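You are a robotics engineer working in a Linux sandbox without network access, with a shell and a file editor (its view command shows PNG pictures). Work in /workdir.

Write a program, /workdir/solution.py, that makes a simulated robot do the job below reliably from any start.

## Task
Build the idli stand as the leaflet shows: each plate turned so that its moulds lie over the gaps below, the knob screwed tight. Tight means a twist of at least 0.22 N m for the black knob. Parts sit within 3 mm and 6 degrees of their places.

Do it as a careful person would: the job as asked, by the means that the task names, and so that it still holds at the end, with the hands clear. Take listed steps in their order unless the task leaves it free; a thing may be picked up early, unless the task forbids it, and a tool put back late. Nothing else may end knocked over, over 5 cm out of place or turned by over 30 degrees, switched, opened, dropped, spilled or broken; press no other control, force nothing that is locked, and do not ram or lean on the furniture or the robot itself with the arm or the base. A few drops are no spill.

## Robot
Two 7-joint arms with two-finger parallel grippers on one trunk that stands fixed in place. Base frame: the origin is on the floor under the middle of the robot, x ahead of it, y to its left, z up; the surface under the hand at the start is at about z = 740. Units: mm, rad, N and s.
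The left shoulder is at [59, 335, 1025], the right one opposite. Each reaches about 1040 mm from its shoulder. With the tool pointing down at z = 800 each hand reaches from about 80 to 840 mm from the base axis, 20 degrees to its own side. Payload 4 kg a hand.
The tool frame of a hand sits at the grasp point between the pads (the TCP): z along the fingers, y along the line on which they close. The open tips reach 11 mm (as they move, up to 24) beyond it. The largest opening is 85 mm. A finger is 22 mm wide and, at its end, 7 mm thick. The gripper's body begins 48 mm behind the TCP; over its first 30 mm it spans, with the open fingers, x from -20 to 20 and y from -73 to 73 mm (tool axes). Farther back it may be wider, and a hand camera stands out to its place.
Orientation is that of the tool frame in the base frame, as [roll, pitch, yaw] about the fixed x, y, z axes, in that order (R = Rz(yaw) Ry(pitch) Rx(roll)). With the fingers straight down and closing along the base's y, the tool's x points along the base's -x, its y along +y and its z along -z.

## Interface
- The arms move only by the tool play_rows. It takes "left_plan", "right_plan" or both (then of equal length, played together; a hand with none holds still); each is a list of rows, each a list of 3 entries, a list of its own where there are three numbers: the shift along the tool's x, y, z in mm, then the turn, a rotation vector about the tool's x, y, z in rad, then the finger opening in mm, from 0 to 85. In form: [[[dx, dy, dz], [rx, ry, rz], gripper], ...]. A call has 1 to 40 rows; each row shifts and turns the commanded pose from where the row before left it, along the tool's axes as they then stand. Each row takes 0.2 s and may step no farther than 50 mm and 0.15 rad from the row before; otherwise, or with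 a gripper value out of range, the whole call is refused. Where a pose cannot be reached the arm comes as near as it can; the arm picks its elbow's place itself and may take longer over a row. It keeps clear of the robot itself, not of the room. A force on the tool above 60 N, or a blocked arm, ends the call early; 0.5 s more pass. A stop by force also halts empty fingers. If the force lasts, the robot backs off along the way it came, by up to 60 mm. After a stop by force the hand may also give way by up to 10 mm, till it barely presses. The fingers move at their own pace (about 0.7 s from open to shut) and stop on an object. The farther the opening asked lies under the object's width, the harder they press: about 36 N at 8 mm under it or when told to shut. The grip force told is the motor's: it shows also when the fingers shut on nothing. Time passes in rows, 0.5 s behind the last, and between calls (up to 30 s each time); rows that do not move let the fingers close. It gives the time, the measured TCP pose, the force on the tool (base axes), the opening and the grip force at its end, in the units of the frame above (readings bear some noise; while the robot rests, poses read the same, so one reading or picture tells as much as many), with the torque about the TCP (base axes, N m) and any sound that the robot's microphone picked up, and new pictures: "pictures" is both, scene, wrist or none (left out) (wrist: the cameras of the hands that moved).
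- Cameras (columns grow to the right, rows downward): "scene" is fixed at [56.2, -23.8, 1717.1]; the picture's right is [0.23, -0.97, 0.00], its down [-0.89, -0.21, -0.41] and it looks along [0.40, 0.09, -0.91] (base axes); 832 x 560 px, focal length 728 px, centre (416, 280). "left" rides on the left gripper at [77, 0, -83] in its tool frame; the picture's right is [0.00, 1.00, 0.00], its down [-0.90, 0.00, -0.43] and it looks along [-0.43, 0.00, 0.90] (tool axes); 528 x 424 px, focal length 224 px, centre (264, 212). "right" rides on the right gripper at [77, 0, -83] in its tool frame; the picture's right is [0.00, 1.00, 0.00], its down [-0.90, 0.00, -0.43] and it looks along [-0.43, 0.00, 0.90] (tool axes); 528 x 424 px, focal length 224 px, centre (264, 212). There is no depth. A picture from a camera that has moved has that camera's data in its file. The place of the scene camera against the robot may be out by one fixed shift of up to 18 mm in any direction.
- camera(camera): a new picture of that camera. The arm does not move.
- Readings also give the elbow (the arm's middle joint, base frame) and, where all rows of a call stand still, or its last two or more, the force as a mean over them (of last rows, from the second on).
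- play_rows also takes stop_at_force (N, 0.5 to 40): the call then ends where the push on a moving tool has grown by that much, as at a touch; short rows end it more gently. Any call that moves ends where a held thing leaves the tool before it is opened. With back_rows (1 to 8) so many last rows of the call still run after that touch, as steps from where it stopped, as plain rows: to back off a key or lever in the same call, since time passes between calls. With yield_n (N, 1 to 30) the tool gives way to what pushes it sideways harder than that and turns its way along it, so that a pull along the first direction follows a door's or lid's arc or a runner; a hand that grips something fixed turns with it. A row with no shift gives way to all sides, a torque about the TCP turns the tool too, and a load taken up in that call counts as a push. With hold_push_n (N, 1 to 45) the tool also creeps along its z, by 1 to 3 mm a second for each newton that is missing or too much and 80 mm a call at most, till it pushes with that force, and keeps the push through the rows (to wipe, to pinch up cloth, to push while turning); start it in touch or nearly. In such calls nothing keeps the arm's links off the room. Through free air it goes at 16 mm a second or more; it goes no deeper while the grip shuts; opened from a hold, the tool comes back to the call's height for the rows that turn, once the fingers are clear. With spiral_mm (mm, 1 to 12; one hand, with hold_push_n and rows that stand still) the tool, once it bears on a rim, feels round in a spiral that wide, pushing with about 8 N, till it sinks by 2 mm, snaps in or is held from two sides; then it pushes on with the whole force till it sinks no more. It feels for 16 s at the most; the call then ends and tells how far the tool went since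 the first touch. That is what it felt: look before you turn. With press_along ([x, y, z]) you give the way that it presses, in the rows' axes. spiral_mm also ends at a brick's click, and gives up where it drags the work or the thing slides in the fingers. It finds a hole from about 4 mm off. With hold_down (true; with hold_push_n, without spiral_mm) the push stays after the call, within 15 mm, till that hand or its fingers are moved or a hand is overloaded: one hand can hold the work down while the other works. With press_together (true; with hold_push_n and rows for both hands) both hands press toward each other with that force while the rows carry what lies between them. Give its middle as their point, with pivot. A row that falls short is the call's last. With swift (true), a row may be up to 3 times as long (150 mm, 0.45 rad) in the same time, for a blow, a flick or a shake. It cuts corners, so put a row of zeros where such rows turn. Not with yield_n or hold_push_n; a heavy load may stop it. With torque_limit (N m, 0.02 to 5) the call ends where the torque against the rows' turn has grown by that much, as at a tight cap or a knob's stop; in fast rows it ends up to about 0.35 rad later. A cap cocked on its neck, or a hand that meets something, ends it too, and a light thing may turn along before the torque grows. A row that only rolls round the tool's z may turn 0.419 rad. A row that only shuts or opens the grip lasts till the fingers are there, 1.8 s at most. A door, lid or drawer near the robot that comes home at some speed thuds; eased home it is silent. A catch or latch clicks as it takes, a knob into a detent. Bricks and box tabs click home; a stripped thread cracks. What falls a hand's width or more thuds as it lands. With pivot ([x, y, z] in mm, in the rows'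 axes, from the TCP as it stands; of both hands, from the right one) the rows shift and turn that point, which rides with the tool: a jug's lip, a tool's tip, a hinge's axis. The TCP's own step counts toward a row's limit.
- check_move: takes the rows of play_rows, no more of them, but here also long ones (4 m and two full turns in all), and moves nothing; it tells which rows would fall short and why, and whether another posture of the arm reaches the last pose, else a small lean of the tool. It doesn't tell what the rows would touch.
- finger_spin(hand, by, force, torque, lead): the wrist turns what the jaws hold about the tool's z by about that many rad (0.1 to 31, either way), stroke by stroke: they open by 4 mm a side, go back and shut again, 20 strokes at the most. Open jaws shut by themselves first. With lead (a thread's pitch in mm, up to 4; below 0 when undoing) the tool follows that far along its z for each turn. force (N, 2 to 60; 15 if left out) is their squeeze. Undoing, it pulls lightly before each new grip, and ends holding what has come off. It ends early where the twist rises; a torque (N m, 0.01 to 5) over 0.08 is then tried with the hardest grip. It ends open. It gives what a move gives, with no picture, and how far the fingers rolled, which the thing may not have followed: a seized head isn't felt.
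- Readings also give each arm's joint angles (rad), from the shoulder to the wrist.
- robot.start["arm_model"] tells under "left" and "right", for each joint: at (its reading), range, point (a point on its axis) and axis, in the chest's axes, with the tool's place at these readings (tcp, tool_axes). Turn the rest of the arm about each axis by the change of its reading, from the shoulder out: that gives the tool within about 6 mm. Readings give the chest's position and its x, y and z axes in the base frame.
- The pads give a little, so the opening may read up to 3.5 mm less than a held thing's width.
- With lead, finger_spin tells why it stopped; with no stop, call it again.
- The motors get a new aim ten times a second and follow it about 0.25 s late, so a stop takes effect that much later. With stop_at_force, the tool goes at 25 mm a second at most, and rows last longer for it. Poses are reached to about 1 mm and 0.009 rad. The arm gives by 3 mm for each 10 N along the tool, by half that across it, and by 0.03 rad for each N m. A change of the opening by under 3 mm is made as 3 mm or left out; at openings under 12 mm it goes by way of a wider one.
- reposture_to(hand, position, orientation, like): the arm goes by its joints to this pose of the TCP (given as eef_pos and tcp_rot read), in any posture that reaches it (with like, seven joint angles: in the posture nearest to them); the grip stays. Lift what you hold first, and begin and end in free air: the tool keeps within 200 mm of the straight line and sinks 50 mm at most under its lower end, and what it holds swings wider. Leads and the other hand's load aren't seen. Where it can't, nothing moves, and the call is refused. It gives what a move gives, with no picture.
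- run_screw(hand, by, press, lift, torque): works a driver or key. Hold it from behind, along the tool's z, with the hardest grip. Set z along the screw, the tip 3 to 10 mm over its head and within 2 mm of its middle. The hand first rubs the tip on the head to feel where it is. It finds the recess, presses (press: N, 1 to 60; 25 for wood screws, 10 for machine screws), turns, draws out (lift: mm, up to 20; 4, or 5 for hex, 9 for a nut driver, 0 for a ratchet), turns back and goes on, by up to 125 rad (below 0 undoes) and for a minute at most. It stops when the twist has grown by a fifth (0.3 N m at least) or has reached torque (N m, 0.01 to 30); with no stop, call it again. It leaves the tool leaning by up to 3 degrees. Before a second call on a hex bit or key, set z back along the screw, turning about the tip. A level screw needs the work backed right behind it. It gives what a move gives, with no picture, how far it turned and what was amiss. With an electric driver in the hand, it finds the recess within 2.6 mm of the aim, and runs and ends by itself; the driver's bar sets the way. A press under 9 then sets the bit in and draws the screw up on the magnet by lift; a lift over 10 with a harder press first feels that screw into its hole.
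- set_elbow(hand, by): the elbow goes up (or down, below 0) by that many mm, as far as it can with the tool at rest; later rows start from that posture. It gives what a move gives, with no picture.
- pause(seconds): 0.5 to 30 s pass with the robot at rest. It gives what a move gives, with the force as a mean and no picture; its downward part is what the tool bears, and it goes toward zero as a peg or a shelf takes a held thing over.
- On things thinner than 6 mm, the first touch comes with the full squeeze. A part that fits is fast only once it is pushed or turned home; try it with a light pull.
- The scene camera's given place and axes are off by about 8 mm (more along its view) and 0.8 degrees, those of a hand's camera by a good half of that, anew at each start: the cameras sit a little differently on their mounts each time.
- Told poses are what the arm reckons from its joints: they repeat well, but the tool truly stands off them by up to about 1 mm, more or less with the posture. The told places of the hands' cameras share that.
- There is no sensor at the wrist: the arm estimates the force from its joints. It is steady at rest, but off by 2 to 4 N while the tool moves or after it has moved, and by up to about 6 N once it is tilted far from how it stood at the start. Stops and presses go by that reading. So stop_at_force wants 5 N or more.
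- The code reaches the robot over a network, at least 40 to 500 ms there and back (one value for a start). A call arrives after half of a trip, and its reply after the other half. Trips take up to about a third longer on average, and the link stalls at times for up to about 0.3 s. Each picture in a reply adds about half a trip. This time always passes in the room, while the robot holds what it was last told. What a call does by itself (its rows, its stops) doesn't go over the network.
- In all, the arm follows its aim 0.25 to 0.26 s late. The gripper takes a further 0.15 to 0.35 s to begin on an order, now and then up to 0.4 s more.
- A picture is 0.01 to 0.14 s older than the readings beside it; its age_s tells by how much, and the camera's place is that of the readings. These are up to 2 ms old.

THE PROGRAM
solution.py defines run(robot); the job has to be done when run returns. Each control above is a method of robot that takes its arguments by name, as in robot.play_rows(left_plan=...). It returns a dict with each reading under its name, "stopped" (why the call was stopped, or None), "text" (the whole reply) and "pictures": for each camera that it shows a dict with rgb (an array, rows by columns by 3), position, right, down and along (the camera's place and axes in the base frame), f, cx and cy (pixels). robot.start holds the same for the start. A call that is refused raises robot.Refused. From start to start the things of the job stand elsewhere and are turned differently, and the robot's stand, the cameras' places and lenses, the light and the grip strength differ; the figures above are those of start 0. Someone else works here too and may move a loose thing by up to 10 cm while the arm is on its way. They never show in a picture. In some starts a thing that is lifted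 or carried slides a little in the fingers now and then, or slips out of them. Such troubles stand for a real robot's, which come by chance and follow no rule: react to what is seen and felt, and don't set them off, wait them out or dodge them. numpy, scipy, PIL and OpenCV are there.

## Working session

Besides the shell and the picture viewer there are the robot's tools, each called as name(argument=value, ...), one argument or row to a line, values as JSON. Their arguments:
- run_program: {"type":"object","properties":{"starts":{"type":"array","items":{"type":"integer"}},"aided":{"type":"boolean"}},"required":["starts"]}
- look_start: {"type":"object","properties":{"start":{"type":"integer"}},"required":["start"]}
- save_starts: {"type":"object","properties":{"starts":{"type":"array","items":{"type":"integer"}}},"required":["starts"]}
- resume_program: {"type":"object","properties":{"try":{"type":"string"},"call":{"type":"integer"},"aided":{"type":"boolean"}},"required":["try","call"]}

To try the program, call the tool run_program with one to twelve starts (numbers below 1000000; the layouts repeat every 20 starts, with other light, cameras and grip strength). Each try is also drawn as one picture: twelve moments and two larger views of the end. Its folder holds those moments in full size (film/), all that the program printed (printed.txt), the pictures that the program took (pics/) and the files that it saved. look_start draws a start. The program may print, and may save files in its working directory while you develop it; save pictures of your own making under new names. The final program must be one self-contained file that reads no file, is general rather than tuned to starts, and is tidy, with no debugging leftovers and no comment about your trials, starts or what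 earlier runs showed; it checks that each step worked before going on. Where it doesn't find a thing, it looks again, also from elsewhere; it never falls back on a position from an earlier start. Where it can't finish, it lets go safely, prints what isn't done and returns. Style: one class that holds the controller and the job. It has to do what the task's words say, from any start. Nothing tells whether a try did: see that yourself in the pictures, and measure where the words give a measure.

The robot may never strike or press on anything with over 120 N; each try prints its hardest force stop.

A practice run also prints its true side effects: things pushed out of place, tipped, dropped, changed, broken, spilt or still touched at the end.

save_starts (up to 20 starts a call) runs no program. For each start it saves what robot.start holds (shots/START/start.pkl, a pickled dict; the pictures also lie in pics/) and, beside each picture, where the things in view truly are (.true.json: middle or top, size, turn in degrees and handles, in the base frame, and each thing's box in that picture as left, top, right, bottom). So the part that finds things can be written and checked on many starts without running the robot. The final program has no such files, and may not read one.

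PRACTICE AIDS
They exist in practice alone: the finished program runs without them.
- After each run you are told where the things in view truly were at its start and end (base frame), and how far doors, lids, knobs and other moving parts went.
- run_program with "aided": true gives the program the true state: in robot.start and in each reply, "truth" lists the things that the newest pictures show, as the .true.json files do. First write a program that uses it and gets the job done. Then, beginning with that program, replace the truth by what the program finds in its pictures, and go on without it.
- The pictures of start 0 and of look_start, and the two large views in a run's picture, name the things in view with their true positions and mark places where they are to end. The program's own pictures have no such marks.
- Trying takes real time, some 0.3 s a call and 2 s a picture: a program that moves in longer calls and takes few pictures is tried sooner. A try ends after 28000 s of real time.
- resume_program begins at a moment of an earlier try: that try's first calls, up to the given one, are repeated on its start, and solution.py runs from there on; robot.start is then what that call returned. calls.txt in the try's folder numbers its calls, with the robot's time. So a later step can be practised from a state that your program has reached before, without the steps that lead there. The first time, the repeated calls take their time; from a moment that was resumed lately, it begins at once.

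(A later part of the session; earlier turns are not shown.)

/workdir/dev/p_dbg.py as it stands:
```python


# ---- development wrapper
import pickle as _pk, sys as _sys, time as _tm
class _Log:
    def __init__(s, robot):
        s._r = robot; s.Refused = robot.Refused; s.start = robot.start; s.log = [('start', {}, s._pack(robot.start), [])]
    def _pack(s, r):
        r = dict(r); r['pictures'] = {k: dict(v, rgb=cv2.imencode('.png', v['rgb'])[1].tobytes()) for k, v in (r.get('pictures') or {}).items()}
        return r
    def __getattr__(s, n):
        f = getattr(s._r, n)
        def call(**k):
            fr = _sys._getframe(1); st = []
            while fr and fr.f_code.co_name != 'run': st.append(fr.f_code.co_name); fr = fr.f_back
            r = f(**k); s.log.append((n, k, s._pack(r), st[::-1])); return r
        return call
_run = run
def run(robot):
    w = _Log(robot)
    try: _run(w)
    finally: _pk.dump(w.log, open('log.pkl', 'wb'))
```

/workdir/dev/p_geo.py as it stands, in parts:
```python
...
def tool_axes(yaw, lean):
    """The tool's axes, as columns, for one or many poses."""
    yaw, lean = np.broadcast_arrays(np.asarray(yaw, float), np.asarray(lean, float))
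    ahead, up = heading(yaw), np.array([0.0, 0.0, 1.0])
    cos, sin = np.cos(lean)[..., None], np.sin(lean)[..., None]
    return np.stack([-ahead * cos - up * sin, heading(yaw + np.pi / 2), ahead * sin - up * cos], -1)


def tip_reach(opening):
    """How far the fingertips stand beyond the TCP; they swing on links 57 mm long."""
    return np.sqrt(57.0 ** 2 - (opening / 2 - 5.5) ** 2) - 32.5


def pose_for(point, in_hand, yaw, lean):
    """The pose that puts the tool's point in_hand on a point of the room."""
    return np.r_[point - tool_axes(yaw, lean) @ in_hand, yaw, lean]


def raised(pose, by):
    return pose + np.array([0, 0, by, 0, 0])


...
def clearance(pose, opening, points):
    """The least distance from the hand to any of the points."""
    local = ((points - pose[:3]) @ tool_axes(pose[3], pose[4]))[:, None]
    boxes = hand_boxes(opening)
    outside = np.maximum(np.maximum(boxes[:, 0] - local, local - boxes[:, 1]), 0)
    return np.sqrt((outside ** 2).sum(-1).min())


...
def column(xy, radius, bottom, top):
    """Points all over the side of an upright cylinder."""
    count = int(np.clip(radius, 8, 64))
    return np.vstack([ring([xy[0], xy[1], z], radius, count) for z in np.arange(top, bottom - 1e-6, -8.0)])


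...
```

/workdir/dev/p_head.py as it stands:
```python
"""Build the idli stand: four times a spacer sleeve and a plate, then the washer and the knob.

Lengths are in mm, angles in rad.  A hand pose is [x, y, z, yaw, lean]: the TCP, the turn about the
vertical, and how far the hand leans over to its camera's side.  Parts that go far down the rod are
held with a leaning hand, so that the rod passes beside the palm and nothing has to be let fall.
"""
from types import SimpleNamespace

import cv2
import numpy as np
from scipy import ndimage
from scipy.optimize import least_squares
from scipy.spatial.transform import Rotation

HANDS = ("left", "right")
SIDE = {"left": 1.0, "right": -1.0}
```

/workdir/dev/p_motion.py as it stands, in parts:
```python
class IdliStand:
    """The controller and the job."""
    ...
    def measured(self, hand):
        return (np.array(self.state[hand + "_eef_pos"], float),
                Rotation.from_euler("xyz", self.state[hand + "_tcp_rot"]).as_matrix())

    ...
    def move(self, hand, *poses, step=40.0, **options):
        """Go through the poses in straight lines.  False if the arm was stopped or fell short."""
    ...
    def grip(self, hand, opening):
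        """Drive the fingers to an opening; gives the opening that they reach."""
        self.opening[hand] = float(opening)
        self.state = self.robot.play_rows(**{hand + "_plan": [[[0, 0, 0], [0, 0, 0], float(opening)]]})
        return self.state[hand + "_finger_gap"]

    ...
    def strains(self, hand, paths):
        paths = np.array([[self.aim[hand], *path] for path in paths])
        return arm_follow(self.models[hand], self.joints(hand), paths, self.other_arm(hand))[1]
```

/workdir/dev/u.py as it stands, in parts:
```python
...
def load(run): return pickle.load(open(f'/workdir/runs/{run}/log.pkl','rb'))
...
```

View /workdir/dev/o1.png

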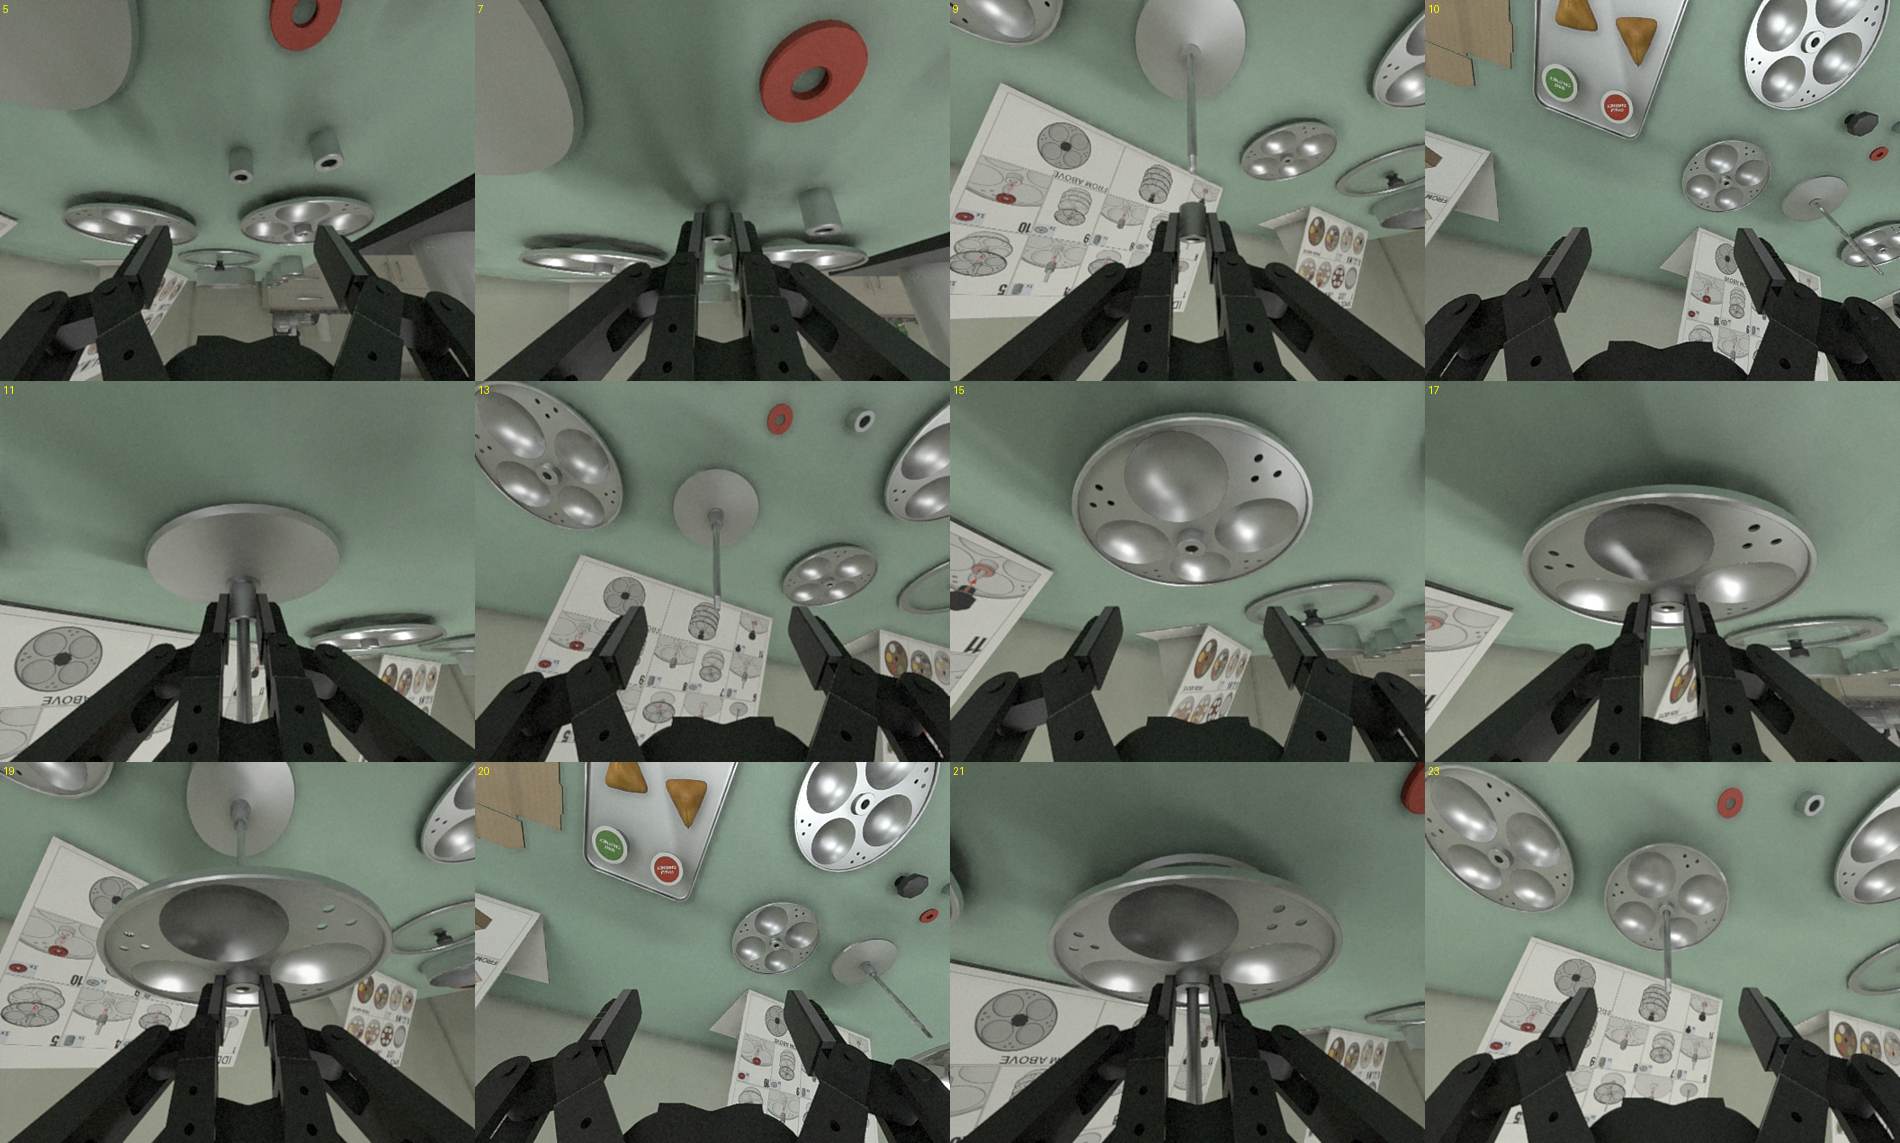

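```bash
cd /workdir/dev; python3 -c "
import pickle
L=pickle.load(open('../runs/006_start0/log.pkl','rb'))
for n,k,r,f in L[:22]: print(n,'truth' in r, [t['centre'] for t in r.get('truth',[]) if t['name']=='spacer sleeve'])
print(L[-4][2].keys()); print([ (k,v) for n,kk,r,f in L if n=='finger_spin' for k,v in r.items() if k in('text',)][0])
print([r['heard'] for n,kk,r,f in L if 'heard' in r])
"
```

```text
start True [[341.0, -10.0, 751.0], [354.0, 79.0, 751.0], [410.0, 94.0, 751.0], [243.0, 7.0, 751.0]]
play_rows True [[341.0, -10.0, 751.0], [354.0, 79.0, 751.0], [410.0, 94.0, 751.0], [243.0, 7.0, 751.0]]
play_rows True [[341.0, -10.0, 751.0], [354.0, 79.0, 751.0], [410.0, 94.0, 751.0], [243.0, 7.0, 751.0]]
camera True [[341.0, -10.0, 751.0], [354.0, 79.0, 751.0], [410.0, 94.0, 751.0], [243.0, 7.0, 751.0]]
camera True [[341.0, -10.0, 751.0], [354.0, 79.0, 751.0], [410.0, 94.0, 751.0], [243.0, 7.0, 751.0]]
play_rows True [[341.0, -10.0, 751.0], [354.0, 79.0, 751.0], [410.0, 94.0, 751.0], [243.0, 7.0, 751.0]]
camera True [[341.0, -10.0, 751.0], [354.0, 79.0, 751.0], [410.0, 94.0, 751.0], [243.0, 7.0, 751.0]]
play_rows True [[341.0, -10.0, 751.0], [354.0, 79.0, 751.0], [410.0, 94.0, 751.0], [243.0, 7.0, 751.0]]
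play_rows True [[341.0, -10.0, 751.0], [354.0, 79.0, 751.0], [410.0, 94.0, 751.0], [243.0, 7.0, 751.0]]
play_rows True [[341.0, -10.0, 751.0], [354.0, 79.0, 751.0], [410.0, 94.0, 751.0], [243.0, 7.0, 751.0]]
camera True [[341.0, -10.0, 751.0], [354.0, 79.0, 751.0], [410.0, 94.0, 751.0], [243.0, 7.0, 751.0]]
play_rows True [[341.0, -10.0, 751.0], [354.0, 79.0, 751.0], [410.0, 95.0, 751.0], [243.0, 7.0, 751.0]]
camera True [[341.0, -10.0, 751.0], [354.0, 79.0, 751.0], [410.0, 95.0, 751.0], [243.0, 7.0, 751.0]]
play_rows True [[341.0, -10.0, 751.0], [354.0, 79.0, 751.0], [410.0, 95.0, 781.0], [243.0, 7.0, 751.0]]
camera True [[341.0, -10.0, 751.0], [354.0, 79.0, 751.0], [410.0, 95.0, 781.0], [243.0, 7.0, 751.0]]
play_rows True [[341.0, -10.0, 751.0], [354.0, 79.0, 751.0], [509.0, -12.0, 945.0], [243.0, 7.0, 751.0]]
camera True [[341.0, -10.0, 751.0], [354.0, 79.0, 751.0], [509.0, -12.0, 945.0], [243.0, 7.0, 751.0]]
camera True [[341.0, -10.0, 751.0], [354.0, 79.0, 751.0], [509.0, -12.0, 945.0], [243.0, 7.0, 751.0]]
play_rows True [[341.0, -10.0, 751.0], [354.0, 79.0, 751.0], [510.0, -12.0, 921.0], [243.0, 7.0, 751.0]]
play_rows True [[341.0, -10.0, 751.0], [354.0, 79.0, 751.0], [511.0, -11.0, 763.0], [243.0, 7.0, 751.0]]
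camera True [[341.0, -10.0, 751.0], [354.0, 79.0, 751.0], [511.0, -11.0, 763.0], [243.0, 7.0, 751.0]]
camera True [[341.0, -10.0, 751.0], [354.0, 79.0, 751.0], [511.0, -11.0, 763.0], [243.0, 7.0, 751.0]]
dict_keys(['stopped', 'text', 'clock', 'left_eef_pos', 'left_tcp_rot', 'left_ft_force', 'left_mean force', 'left_ft_torque', 'left_finger_gap', 'left_grasp_force', 'left_joint angles', 'left_elbow', 'right_eef_pos', 'right_tcp_rot', 'right_ft_force', 'right_mean force', 'right_ft_torque', 'right_finger_gap', 'right_grasp_force', 'right_joint angles', 'right_elbow', "right joints allow a turn about the tool's z of", 'chest position', 'chest axes', 'truth', 'pictures'])
('text', 'clock: 316.3\nleft_eef_pos: [468.1, 336.4, 999.9]\nleft_tcp_rot: [-3.136, 0.199, 2.74]\nleft_ft_force: [-0.7, -1.0, 1.0]\nleft_mean force: [-0.72, -0.97, 1.03]\nleft_ft_torque: [0.05, 0.04, 0.14]\nleft_finger_gap: 38.0\nleft_grasp_force: 0.1\nleft_joint angles: [-1.065, 0.658, -1.571, 1.824, 0.724, 1.178, 2.866]\nleft_elbow: [172.1, 556.2, 1361.9]\nright_eef_pos: [501.1, -13.2, 933.1]\nright_tcp_rot: [-3.136, -0.009, -2.667]\nright_ft_force: [1.3, 2.6, -0.1]\nright_mean force: [0.92, 2.46, 0.14]\nright_ft_torque: [-0.49, 0.04, 0.06]\nright_finger_gap: 48.4\nright_grasp_force: 0.1\nright_joint angles: [0.955, 0.696, 0.614, 1.321, -0.394, 1.253, -2.993]\nright_elbow: [223.0, -111.0, 1345.1]\nchest position: [-0.1, 0.1, 1024.7]\nchest axes: [[1.0, 0.0, 0.0], [0.0, 1.0, 0.0], [0.0, 0.0, 1.0]]\nfingers rolled: 16.581\nstrokes: 6')
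['thud']
```

```bash
cd /workdir/dev; cat > t2.py <<'E'

    def things(self):
        return self.state['truth']

    def near(self, name, p):
        c = [t for t in self.things() if t['name'] == name]
        return min(c, key=lambda t: np.linalg.norm(np.array(t['centre'])-p))

    def watch(self, tag, skip=None):
        for t in self.things():
            key = (t['name'], tuple(t['centre']))
            if t is skip or t['name'] not in self.names: continue
            old = [o for o in self.prev if o['name'] == t['name']]
            if old and min(np.linalg.norm(np.array(o['centre'])-t['centre']) for o in old) > 3 and len(old) >= len([x for x in self.things() if x['name'] == t['name']]):
                print('MOVED', tag, self.state['clock'], t['name'], t['centre'], t['yaw'], t['tilt'], 'was', [o['centre'] for o in old], 'hands', self.state['left_eef_pos'], self.state['right_eef_pos'])
        self.prev = self.things()

    def test(self):
        T = 740
        self.names = {'spacer sleeve': (18, 4, 22), 'idli plate': (22, 15.5, 24.6), 'red washer': (26, 1, 5), 'black knob': (34, 12, 31), 'idli stand foot': None}
        self.prev = self.things()
        S = np.array(self.near('idli stand foot', 0)['centre'][:2])
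        def park(hand):
            s = SIDE[hand]
            self.move(hand, np.r_[self.aim[hand][:2], 1000, self.aim[hand][3:]], np.array([S[0]-40, S[1]+s*350, 1000, -s*0.2, 0.2]))
        park('left'); park('right'); self.robot.camera(camera='scene'); self.state = self.robot.pause(seconds=.5); self.watch('park')
        parts = sorted([t for t in self.things() if self.names.get(t['name'])], key=lambda t: (t['centre'][1] < S[1], t['name'] != 'spacer sleeve'))
        cur = 'left'
        for t in parts:
            hand = 'left' if t['centre'][1] >= S[1] else 'right'; s = SIDE[hand]
            if hand != cur: park(cur); cur = hand
            name = t['name']; width, corner, hgt = self.names[name]; op = width+16
            for attempt in range(2):
                t = self.near(name, np.array(t['centre'])); xy = np.array(t['centre'][:2]); S = np.array(self.near('idli stand foot', 0)['centre'][:2])
                lean = .5 if name in ('spacer sleeve', 'idli plate') else 0
                off = 11 if lean == 0 else 4
                ih = np.array([11, 0, tip_reach(width)]) + tool_axes(0, lean).T@np.array([off, 0, -corner])
                obs = np.vstack([column(S, 4, T, 907)]+[column(o['centre'], o['size'][0]/2, T, o['foot_top_z'][1] if o['name'] != 'idli plate' else 758) for o in self.things() if self.names.get(o['name']) and o is not t])
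                c = []
                for g in np.arange(-1, 2.6, .15)*s:
                    G = pose_for(np.r_[xy, T], ih, g, lean)
                    if clearance(G, op, obs) > 6: c.append([raised(G, 195), G, raised(G, 195), pose_for(np.r_[S, 935], ih, g, lean)])
                if not c: print('no grasp', name); break
                st = self.strains(hand, c); A, G, _, B = c[int(np.argmin(st))]
                self.opening[hand] = op
                self.move(hand, A); self.watch('above '+name)
                self.move(hand, raised(G, 60)); self.watch('hover '+name)
                self.move(hand, raised(G, 28)); self.watch('low '+name)
                if np.linalg.norm(np.array(self.near(name, np.r_[xy, 750])['centre'][:2])-xy) < 2: break
                self.move(hand, A)
            else: continue
            if not c: continue
            self.move(hand, G, step=5, stop_at_force=6); self.watch('down '+name)
            self.grip(hand, 0); rel = []; bad = False
            for tag, P in (('shut', None), ('l30', raised(G, 30)), ('l90', raised(G, 90)), ('top', A), ('over', B), ('back', A), ('low', raised(G, 12))):
                if P is not None: self.move(hand, P)
                p, R = self.measured(hand); o = self.near(name, p+R@[0, 0, 15])
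                r = R.T@(np.array(o['centre'])-p); rel.append((tag, r.round(1).tolist(), o['yaw'], o['tilt'], self.state[hand+'_finger_gap'], self.state.get('heard'), self.state['stopped']))
                self.watch(tag, o)
                if not bad and (np.linalg.norm(r-rel[0][1]) > 1.8 or o['tilt'] > 1): bad = True; self.robot.camera(camera=hand); self.robot.camera(camera='scene')
                if np.linalg.norm(r-rel[0][1]) > 30: print('LOST', o, self.state['text'].split('\n')[-3:]); break
            print('SLIP' if bad else 'ok', name, self.state['clock'], rel if bad else '')
            if np.linalg.norm(r-rel[0][1]) <= 30: self.move(hand, raised(G, -2), step=3, stop_at_force=6); self.grip(hand, op); self.move(hand, A)
            self.prev = self.things()


def run(robot):
    IdliStand(robot).test()
E
cat p_head.py p_geo.py p_motion.py t2.py p_dbg.py > ../solution.py
```

```text
(no output)
```

run_program(
  starts=[1,2,3,4,5,6],
  aided=true,
)

```text
start 1: the program ran to its end; ended at 267 s after 149 calls; force stops 0; side effects: none; picture: runs/007_start1/film.png
truly, at the start (base frame, mm): idli stand foot middle [416.0, -2.0, 823.0], turned -83.0 degrees; spacer sleeve middle [306.0, 53.0, 751.0], turned 18.0 degrees; idli plate middle [327.0, 192.0, 752.0], turned 108.0 degrees; spacer sleeve middle [537.0, 85.0, 751.0], turned 164.0 degrees; idli plate middle [344.0, -240.0, 752.0], turned 162.0 degrees; spacer sleeve middle [624.0, 28.0, 751.0], turned 119.0 degrees; idli plate middle [556.0, 209.0, 752.0], turned 82.0 degrees; spacer sleeve middle [297.0, -56.0, 751.0], turned -173.0 degrees; idli plate middle [541.0, -217.0, 752.0], turned 123.0 degrees; red washer middle [557.0, -32.0, 742.0], turned 106.0 degrees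; black knob middle [258.0, 21.0, 755.0], turned -99.0 degrees; chilli chutney middle [480.0, -431.0, 757.0], turned -65.0 degrees; leaflet middle [786.0, 25.0, 873.0], turned -94.0 degrees; samosa middle [400.0, -430.0, 757.0], turned 21.0 degrees; steel tray middle [395.0, -470.0, 745.0], turned 90.0 degrees; samosa middle [316.0, -430.0, 757.0], turned 7.0 degrees
truly, at the end (base frame, mm): idli stand foot middle [416.0, -2.0, 823.0], turned -83.0 degrees; spacer sleeve middle [305.0, 53.0, 751.0], turned 9.0 degrees; idli plate middle [329.0, 192.0, 752.0], turned 104.0 degrees; spacer sleeve middle [537.0, 85.0, 751.0], turned 169.0 degrees; idli plate middle [344.0, -240.0, 752.0], turned 160.0 degrees; spacer sleeve middle [624.0, 28.0, 751.0], turned 120.0 degrees; idli plate middle [607.0, 287.0, 752.0], turned 84.0 degrees; spacer sleeve middle [297.0, -57.0, 751.0], turned -174.0 degrees; idli plate middle [541.0, -218.0, 752.0], turned 123.0 degrees; red washer middle [557.0, -32.0, 742.0], turned 106.0 degrees; black knob middle [258.0, 21.0, 755.0], turned -100.0 degrees; leaflet middle [786.0, 25.0, 873.0], turned -94.0 degrees; fennel cup middle [290.0, 490.0, 761.0], turned 170.0 degrees; spice tin lid middle [465.0, 490.0, 756.0], turned 90.0 degrees; turmeric cup middle [298.0, 582.0, 761.0], turned 130.0 degrees
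ok spacer sleeve 28.1 
ok spacer sleeve 53.6 
ok spacer sleeve 76.9 
ok idli plate 101.7 
MOVED low idli plate 112.2 idli plate [569.0, 230.0, 752.0] 82.0 0 was [[329.0, 192.0, 752.0], [344.0, -240.0, 752.0], [556.0, 209.0, 752.0], [541.0, -217.0, 752.0]] hands [553.3, 204.2, 809.0] [376.1, -352.5, 1000.0]
MOVED above idli plate 115.6 idli plate [607.0, 287.0, 752.0] 77.0 0 was [[329.0, 192.0, 752.0], [344.0, -240.0, 752.0], [569.0, 230.0, 752.0], [541.0, -217.0, 752.0]] hands [605.8, 282.6, 974.5] [376.1, -352.5, 1000.0]
ok idli plate 133.1 
ok black knob 158.1 
ok spacer sleeve 187.5 
ok idli plate 212.0 
ok idli plate 236.4 
ok red washer 260.6

start 2: the program ran to its end; ended at 258 s after 149 calls; force stops 0; side effects: none; picture: runs/007_start2/film.png
truly, at the start (base frame, mm): idli stand foot middle [508.0, -45.0, 823.0], turned 90.0 degrees; spacer sleeve middle [312.0, -34.0, 751.0], turned -82.0 degrees; idli plate middle [383.0, 199.0, 752.0], turned -166.0 degrees; spacer sleeve middle [404.0, -117.0, 751.0], turned -31.0 degrees; idli plate middle [370.0, -251.0, 752.0], turned 93.0 degrees; spacer sleeve middle [514.0, 62.0, 751.0], turned 71.0 degrees; idli plate middle [598.0, 236.0, 752.0], turned 90.0 degrees; spacer sleeve middle [275.0, -81.0, 751.0], turned 160.0 degrees; idli plate middle [588.0, -276.0, 752.0], turned 122.0 degrees; red washer middle [455.0, 69.0, 742.0], turned 121.0 degrees; black knob middle [570.0, 78.0, 755.0], turned 143.0 degrees; chilli chutney middle [530.0, -481.0, 757.0], turned -65.0 degrees; samosa middle [450.0, -480.0, 757.0], turned 21.0 degrees; samosa middle [365.0, -481.0, 757.0], turned 7.0 degrees; steel tray middle [445.0, -520.0, 745.0], turned 90.0 degrees; mint chutney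 middle [530.0, -559.0, 757.0], turned -90.0 degrees
truly, at the end (base frame, mm): idli stand foot middle [508.0, -45.0, 823.0], turned 90.0 degrees; spacer sleeve middle [312.0, -33.0, 751.0], turned -79.0 degrees; idli plate middle [384.0, 200.0, 752.0], turned -166.0 degrees; spacer sleeve middle [404.0, -117.0, 751.0], turned -30.0 degrees; idli plate middle [371.0, -252.0, 752.0], turned 93.0 degrees; spacer sleeve middle [513.0, 62.0, 751.0], turned 71.0 degrees; idli plate middle [598.0, 237.0, 752.0], turned 90.0 degrees; spacer sleeve middle [275.0, -82.0, 751.0], turned 160.0 degrees; idli plate middle [588.0, -277.0, 752.0], turned 122.0 degrees; red washer middle [456.0, 69.0, 742.0], turned 122.0 degrees; black knob middle [503.0, 121.0, 755.0], turned 144.0 degrees; spice tin lid middle [515.0, 440.0, 756.0], turned 90.0 degrees; fennel cup middle [340.0, 440.0, 761.0], turned 170.0 degrees; chilli chutney middle [530.0, -481.0, 757.0], turned -65.0 degrees; leaflet middle [827.0, -111.0, 873.0], turned -91.0 degrees; samosa middle [450.0, -480.0, 757.0], turned 21.0 degrees
ok spacer sleeve 23.6 
ok spacer sleeve 48.9 
ok idli plate 72.1 
ok idli plate 97.5 
ok red washer 123.1 
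MOVED low black knob 132.2 black knob [529.0, 104.0, 755.0] 144.0 0 was [[570.0, 78.0, 755.0]] hands [570.3, 77.5, 802.6] [467.8, -394.5, 999.9]
MOVED above black knob 136.1 black knob [503.0, 121.0, 755.0] 144.0 0 was [[529.0, 104.0, 755.0]] hands [502.5, 120.9, 969.2] [467.9, -394.5, 999.9]
ok black knob 152.6 
ok spacer sleeve 181.6 
ok spacer sleeve 203.7 
ok idli plate 227.7 
ok idli plate 252.2

start 3: the program ran to its end; ended at 227 s after 153 calls; force stops 0; side effects: none; picture: runs/007_start3/film.png
truly, at the start (base frame, mm): idli stand foot middle [475.0, 96.0, 823.0], turned 90.0 degrees; spacer sleeve middle [365.0, 41.0, 751.0], turned 158.0 degrees; idli plate middle [383.0, 326.0, 752.0], turned 108.0 degrees; spacer sleeve middle [282.0, 106.0, 751.0], turned -98.0 degrees; idli plate middle [355.0, -138.0, 752.0], turned -3.0 degrees; spacer sleeve middle [594.0, 94.0, 751.0], turned 60.0 degrees; idli plate middle [599.0, 277.0, 752.0], turned 96.0 degrees; spacer sleeve middle [291.0, 49.0, 751.0], turned -140.0 degrees; idli plate middle [581.0, -145.0, 752.0], turned 120.0 degrees; red washer middle [359.0, 94.0, 742.0], turned -2.0 degrees; black knob middle [349.0, -11.0, 755.0], turned 14.0 degrees; spice tin lid middle [515.0, 590.0, 756.0], turned 90.0 degrees; samosa middle [450.0, -330.0, 757.0], turned 21.0 degrees; samosa middle [365.0, -331.0, 757.0], turned 7.0 degrees; chilli chutney middle [530.0, -331.0, 757.0], turned -65.0 degrees; steel tray middle [445.0, -370.0, 745.0], turned 90.0 degrees
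truly, at the end (base frame, mm): idli stand foot middle [475.0, 96.0, 823.0], turned 90.0 degrees; spacer sleeve middle [365.0, 40.0, 751.0], turned 157.0 degrees; idli plate middle [383.0, 326.0, 752.0], turned 100.0 degrees; spacer sleeve middle [282.0, 106.0, 751.0], turned -98.0 degrees; idli plate middle [357.0, -138.0, 752.0], turned -2.0 degrees; idli plate middle [601.0, 278.0, 752.0], turned 99.0 degrees; spacer sleeve middle [292.0, 48.0, 751.0], turned -142.0 degrees; idli plate middle [582.0, -149.0, 752.0], turned 111.0 degrees; red washer middle [380.0, 167.0, 742.0], turned -9.0 degrees; black knob middle [349.0, -12.0, 755.0], turned 14.0 degrees; spice tin lid middle [515.0, 590.0, 756.0], turned 90.0 degrees; samosa middle [365.0, -331.0, 757.0], turned 7.0 degrees; samosa middle [450.0, -330.0, 757.0], turned 21.0 degrees; chilli chutney middle [530.0, -331.0, 757.0], turned -65.0 degrees; steel tray middle [445.0, -370.0, 745.0], turned 90.0 degrees
SLIP spacer sleeve 17.7 [('shut', [163.4, -22.3, 162.0], -98.0, 0, 0.0, None, None), ('l30', [161.6, -22.9, 160.6], -98.0, 0, 0.0, None, None), ('l90', [161.1, -22.7, 159.7], -98.0, 0, 0.0, None, None), ('top', [160.8, -24.1, 160.2], -98.0, 0, 0.0, None, None), ('over', [162.0, -23.5, 159.5], -98.0, 0, 0.0, None, None), ('back', [161.4, -23.8, 160.1], -98.0, 0, 0.0, None, None), ('low', [160.9, -24.4, 157.6], -98.0, 0, 0.0, None, None)]
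SLIP idli plate 39.6 [('shut', [10.1, -0.4, 28.6], 108.0, 0, 21.1, None, None), ('l30', [9.8, 0.5, 28.6], 108.0, 0, 21.1, None, None), ('l90', [9.5, -0.3, 28.0], 108.0, 0, 21.1, None, None), ('top', [9.9, 0.2, 27.9], 108.0, 0, 21.1, None, None), ('over', [9.7, 0.3, 28.1], 101.0, 1, 20.4, None, None), ('back', [9.6, -0.3, 28.3], 101.0, 1, 20.4, None, None), ('low', [12.7, 0.1, 31.4], 101.0, 0, 20.4, None, None)]
ok idli plate 59.8 
ok spacer sleeve 81.1 
ok spacer sleeve 101.7 
ok spacer sleeve 123.5 
ok idli plate 146.7 
ok idli plate 171.5 
MOVED low red washer 181.2 red washer [367.0, 120.0, 742.0] -5.0 0 was [[359.0, 94.0, 742.0]] hands [435.8, 445.2, 1000.6] [360.3, 94.0, 792.8]
MOVED above red washer 185.3 red washer [381.0, 168.0, 742.0] -8.0 0 was [[367.0, 120.0, 742.0]] hands [435.8, 445.2, 1000.6] [381.8, 167.9, 958.7]
ok red washer 197.7 
ok black knob 221.9

start 4: the program ran to its end; ended at 237 s after 145 calls; force stops 0; side effects: none; picture: runs/007_start4/film.png
truly, at the start (base frame, mm): idli stand foot middle [441.0, 17.0, 823.0], turned 88.0 degrees; spacer sleeve middle [294.0, 43.0, 751.0], turned 48.0 degrees; idli plate middle [319.0, 229.0, 752.0], turned -2.0 degrees; spacer sleeve middle [582.0, -17.0, 751.0], turned -72.0 degrees; idli plate middle [344.0, -213.0, 752.0], turned 164.0 degrees; spacer sleeve middle [336.0, 115.0, 751.0], turned 171.0 degrees; idli plate middle [530.0, 207.0, 752.0], turned 84.0 degrees; spacer sleeve middle [384.0, 110.0, 751.0], turned 104.0 degrees; idli plate middle [540.0, -186.0, 752.0], turned 138.0 degrees; red washer middle [239.0, 36.0, 742.0], turned -161.0 degrees; black knob middle [315.0, -43.0, 755.0], turned -66.0 degrees; leaflet middle [778.0, -57.0, 873.0],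 turned -91.0 degrees; chilli chutney middle [480.0, -431.0, 757.0], turned -65.0 degrees; samosa middle [400.0, -430.0, 757.0], turned 21.0 degrees; steel tray middle [395.0, -470.0, 745.0], turned 90.0 degrees; samosa middle [315.0, -431.0, 757.0], turned 7.0 degrees
truly, at the end (base frame, mm): idli stand foot middle [441.0, 17.0, 823.0], turned 88.0 degrees; spacer sleeve middle [292.0, 43.0, 751.0], turned 48.0 degrees; idli plate middle [318.0, 230.0, 752.0], turned -2.0 degrees; spacer sleeve middle [580.0, -18.0, 751.0], turned -70.0 degrees; idli plate middle [343.0, -214.0, 752.0], turned 164.0 degrees; spacer sleeve middle [336.0, 117.0, 751.0], turned 177.0 degrees; idli plate middle [530.0, 208.0, 752.0], turned 84.0 degrees; spacer sleeve middle [383.0, 111.0, 751.0], turned 103.0 degrees; idli plate middle [539.0, -187.0, 752.0], turned 139.0 degrees; red washer middle [239.0, 36.0, 742.0], turned -163.0 degrees; black knob middle [316.0, -42.0, 755.0], turned -66.0 degrees; spice tin lid middle [465.0, 490.0, 756.0], turned 90.0 degrees; fennel cup middle [290.0, 490.0, 761.0], turned 170.0 degrees; turmeric cup middle [298.0, 582.0, 761.0], turned 130.0 degrees; spice tin middle [465.0, 720.0, 766.0], turned 90.0 degrees; samosa middle [315.0, -431.0, 757.0], turned 7.0 degrees
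ok spacer sleeve 25.8 
ok spacer sleeve 47.7 
ok spacer sleeve 67.7 
ok idli plate 89.3 
ok idli plate 110.9 
ok red washer 134.3 
ok spacer sleeve 160.0 
ok idli plate 184.0 
ok idli plate 206.4 
ok black knob 232.0

start 5: the program ran to its end; ended at 247 s after 145 calls; force stops 0; side effects: none; picture: runs/007_start5/film.png
truly, at the start (base frame, mm): idli stand foot middle [557.0, 25.0, 823.0], turned -170.0 degrees; spacer sleeve middle [251.0, 29.0, 751.0], turned 50.0 degrees; idli plate middle [333.0, 205.0, 752.0], turned 115.0 degrees; spacer sleeve middle [278.0, -26.0, 751.0], turned -4.0 degrees; idli plate middle [357.0, -192.0, 752.0], turned 147.0 degrees; spacer sleeve middle [449.0, 27.0, 751.0], turned -78.0 degrees; idli plate middle [556.0, 211.0, 752.0], turned 75.0 degrees; spacer sleeve middle [403.0, -6.0, 751.0], turned -58.0 degrees; idli plate middle [540.0, -231.0, 752.0], turned 121.0 degrees; red washer middle [330.0, 47.0, 742.0], turned 101.0 degrees; black knob middle [323.0, -25.0, 755.0], turned -171.0 degrees; spice tin lid middle [465.0, 490.0, 756.0], turned 90.0 degrees; chilli chutney middle [480.0, -431.0, 757.0], turned -65.0 degrees; leaflet middle [783.0, 26.0, 873.0], turned -86.0 degrees; samosa middle [400.0, -430.0, 757.0], turned 21.0 degrees; fennel cup middle [290.0, 490.0, 761.0], turned 170.0 degrees
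truly, at the end (base frame, mm): idli stand foot middle [557.0, 25.0, 823.0], turned -170.0 degrees; spacer sleeve middle [251.0, 29.0, 751.0], turned 50.0 degrees; idli plate middle [334.0, 206.0, 752.0], turned 115.0 degrees; spacer sleeve middle [280.0, -25.0, 751.0], turned -3.0 degrees; idli plate middle [357.0, -194.0, 752.0], turned 148.0 degrees; spacer sleeve middle [450.0, 28.0, 751.0], turned -77.0 degrees; idli plate middle [557.0, 211.0, 752.0], turned 76.0 degrees; spacer sleeve middle [403.0, -6.0, 751.0], turned -60.0 degrees; idli plate middle [539.0, -232.0, 752.0], turned 120.0 degrees; red washer middle [330.0, 47.0, 742.0], turned 101.0 degrees; black knob middle [323.0, -24.0, 755.0], turned -171.0 degrees; spice tin lid middle [465.0, 490.0, 756.0], turned 90.0 degrees; fennel cup middle [290.0, 490.0, 761.0], turned 170.0 degrees; turmeric cup middle [298.0, 582.0, 761.0], turned 130.0 degrees; spice tin middle [465.0, 720.0, 766.0], turned 90.0 degrees; leaflet middle [744.0, 720.0, 873.0], turned -90.0 degrees
ok spacer sleeve 24.2 
ok spacer sleeve 44.7 
ok idli plate 68.7 
ok idli plate 93.2 
ok red washer 117.1 
ok spacer sleeve 147.7 
ok spacer sleeve 170.0 
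ok idli plate 192.6 
ok idli plate 216.8 
ok black knob 242.1

start 6: the program ran to its end; ended at 252 s after 145 calls; force stops 0; side effects: none; picture: runs/007_start6/film.png
truly, at the start (base frame, mm): idli stand foot middle [537.0, 108.0, 823.0], turned 178.0 degrees; spacer sleeve middle [321.0, 120.0, 751.0], turned 163.0 degrees; idli plate middle [340.0, 300.0, 752.0], turned 110.0 degrees; spacer sleeve middle [430.0, 28.0, 751.0], turned 63.0 degrees; idli plate middle [339.0, -111.0, 752.0], turned 154.0 degrees; spacer sleeve middle [223.0, 104.0, 751.0], turned 54.0 degrees; idli plate middle [556.0, 292.0, 752.0], turned 74.0 degrees; spacer sleeve middle [369.0, 141.0, 751.0], turned 175.0 degrees; idli plate middle [540.0, -146.0, 752.0], turned 116.0 degrees; red washer middle [375.0, 33.0, 742.0], turned -56.0 degrees; black knob middle [295.0, 69.0, 755.0], turned -154.0 degrees; chilli chutney middle [480.0, -331.0, 757.0], turned -65.0 degrees; samosa middle [400.0, -330.0, 757.0], turned 21.0 degrees; leaflet middle [793.0, 121.0, 873.0], turned -83.0 degrees; samosa middle [315.0, -331.0, 757.0], turned 7.0 degrees; steel tray middle [395.0, -370.0, 745.0], turned 90.0 degrees
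truly, at the end (base frame, mm): idli stand foot middle [537.0, 108.0, 823.0], turned 178.0 degrees; spacer sleeve middle [322.0, 120.0, 751.0], turned 163.0 degrees; idli plate middle [341.0, 300.0, 752.0], turned 110.0 degrees; spacer sleeve middle [430.0, 28.0, 751.0], turned 58.0 degrees; idli plate middle [340.0, -112.0, 752.0], turned 154.0 degrees; spacer sleeve middle [223.0, 103.0, 751.0], turned 55.0 degrees; idli plate middle [556.0, 293.0, 752.0], turned 75.0 degrees; spacer sleeve middle [369.0, 142.0, 751.0], turned 175.0 degrees; idli plate middle [541.0, -146.0, 752.0], turned 116.0 degrees; red washer middle [375.0, 34.0, 742.0], turned -56.0 degrees; black knob middle [295.0, 70.0, 755.0], turned -154.0 degrees; spice tin lid middle [465.0, 590.0, 756.0], turned 90.0 degrees; fennel cup middle [290.0, 590.0, 761.0], turned 170.0 degrees; turmeric cup middle [298.0, 682.0, 761.0], turned 130.0 degrees; spice tin middle [465.0, 820.0, 766.0], turned 90.0 degrees; mustard cup middle [290.0, 774.0, 761.0], turned 90.0 degrees
ok spacer sleeve 27.8 
ok spacer sleeve 50.5 
ok idli plate 74.1 
ok idli plate 97.7 
ok spacer sleeve 124.9 
ok spacer sleeve 149.3 
ok idli plate 174.1 
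ok idli plate 198.2 
ok red washer 221.8 
ok black knob 246.0
```

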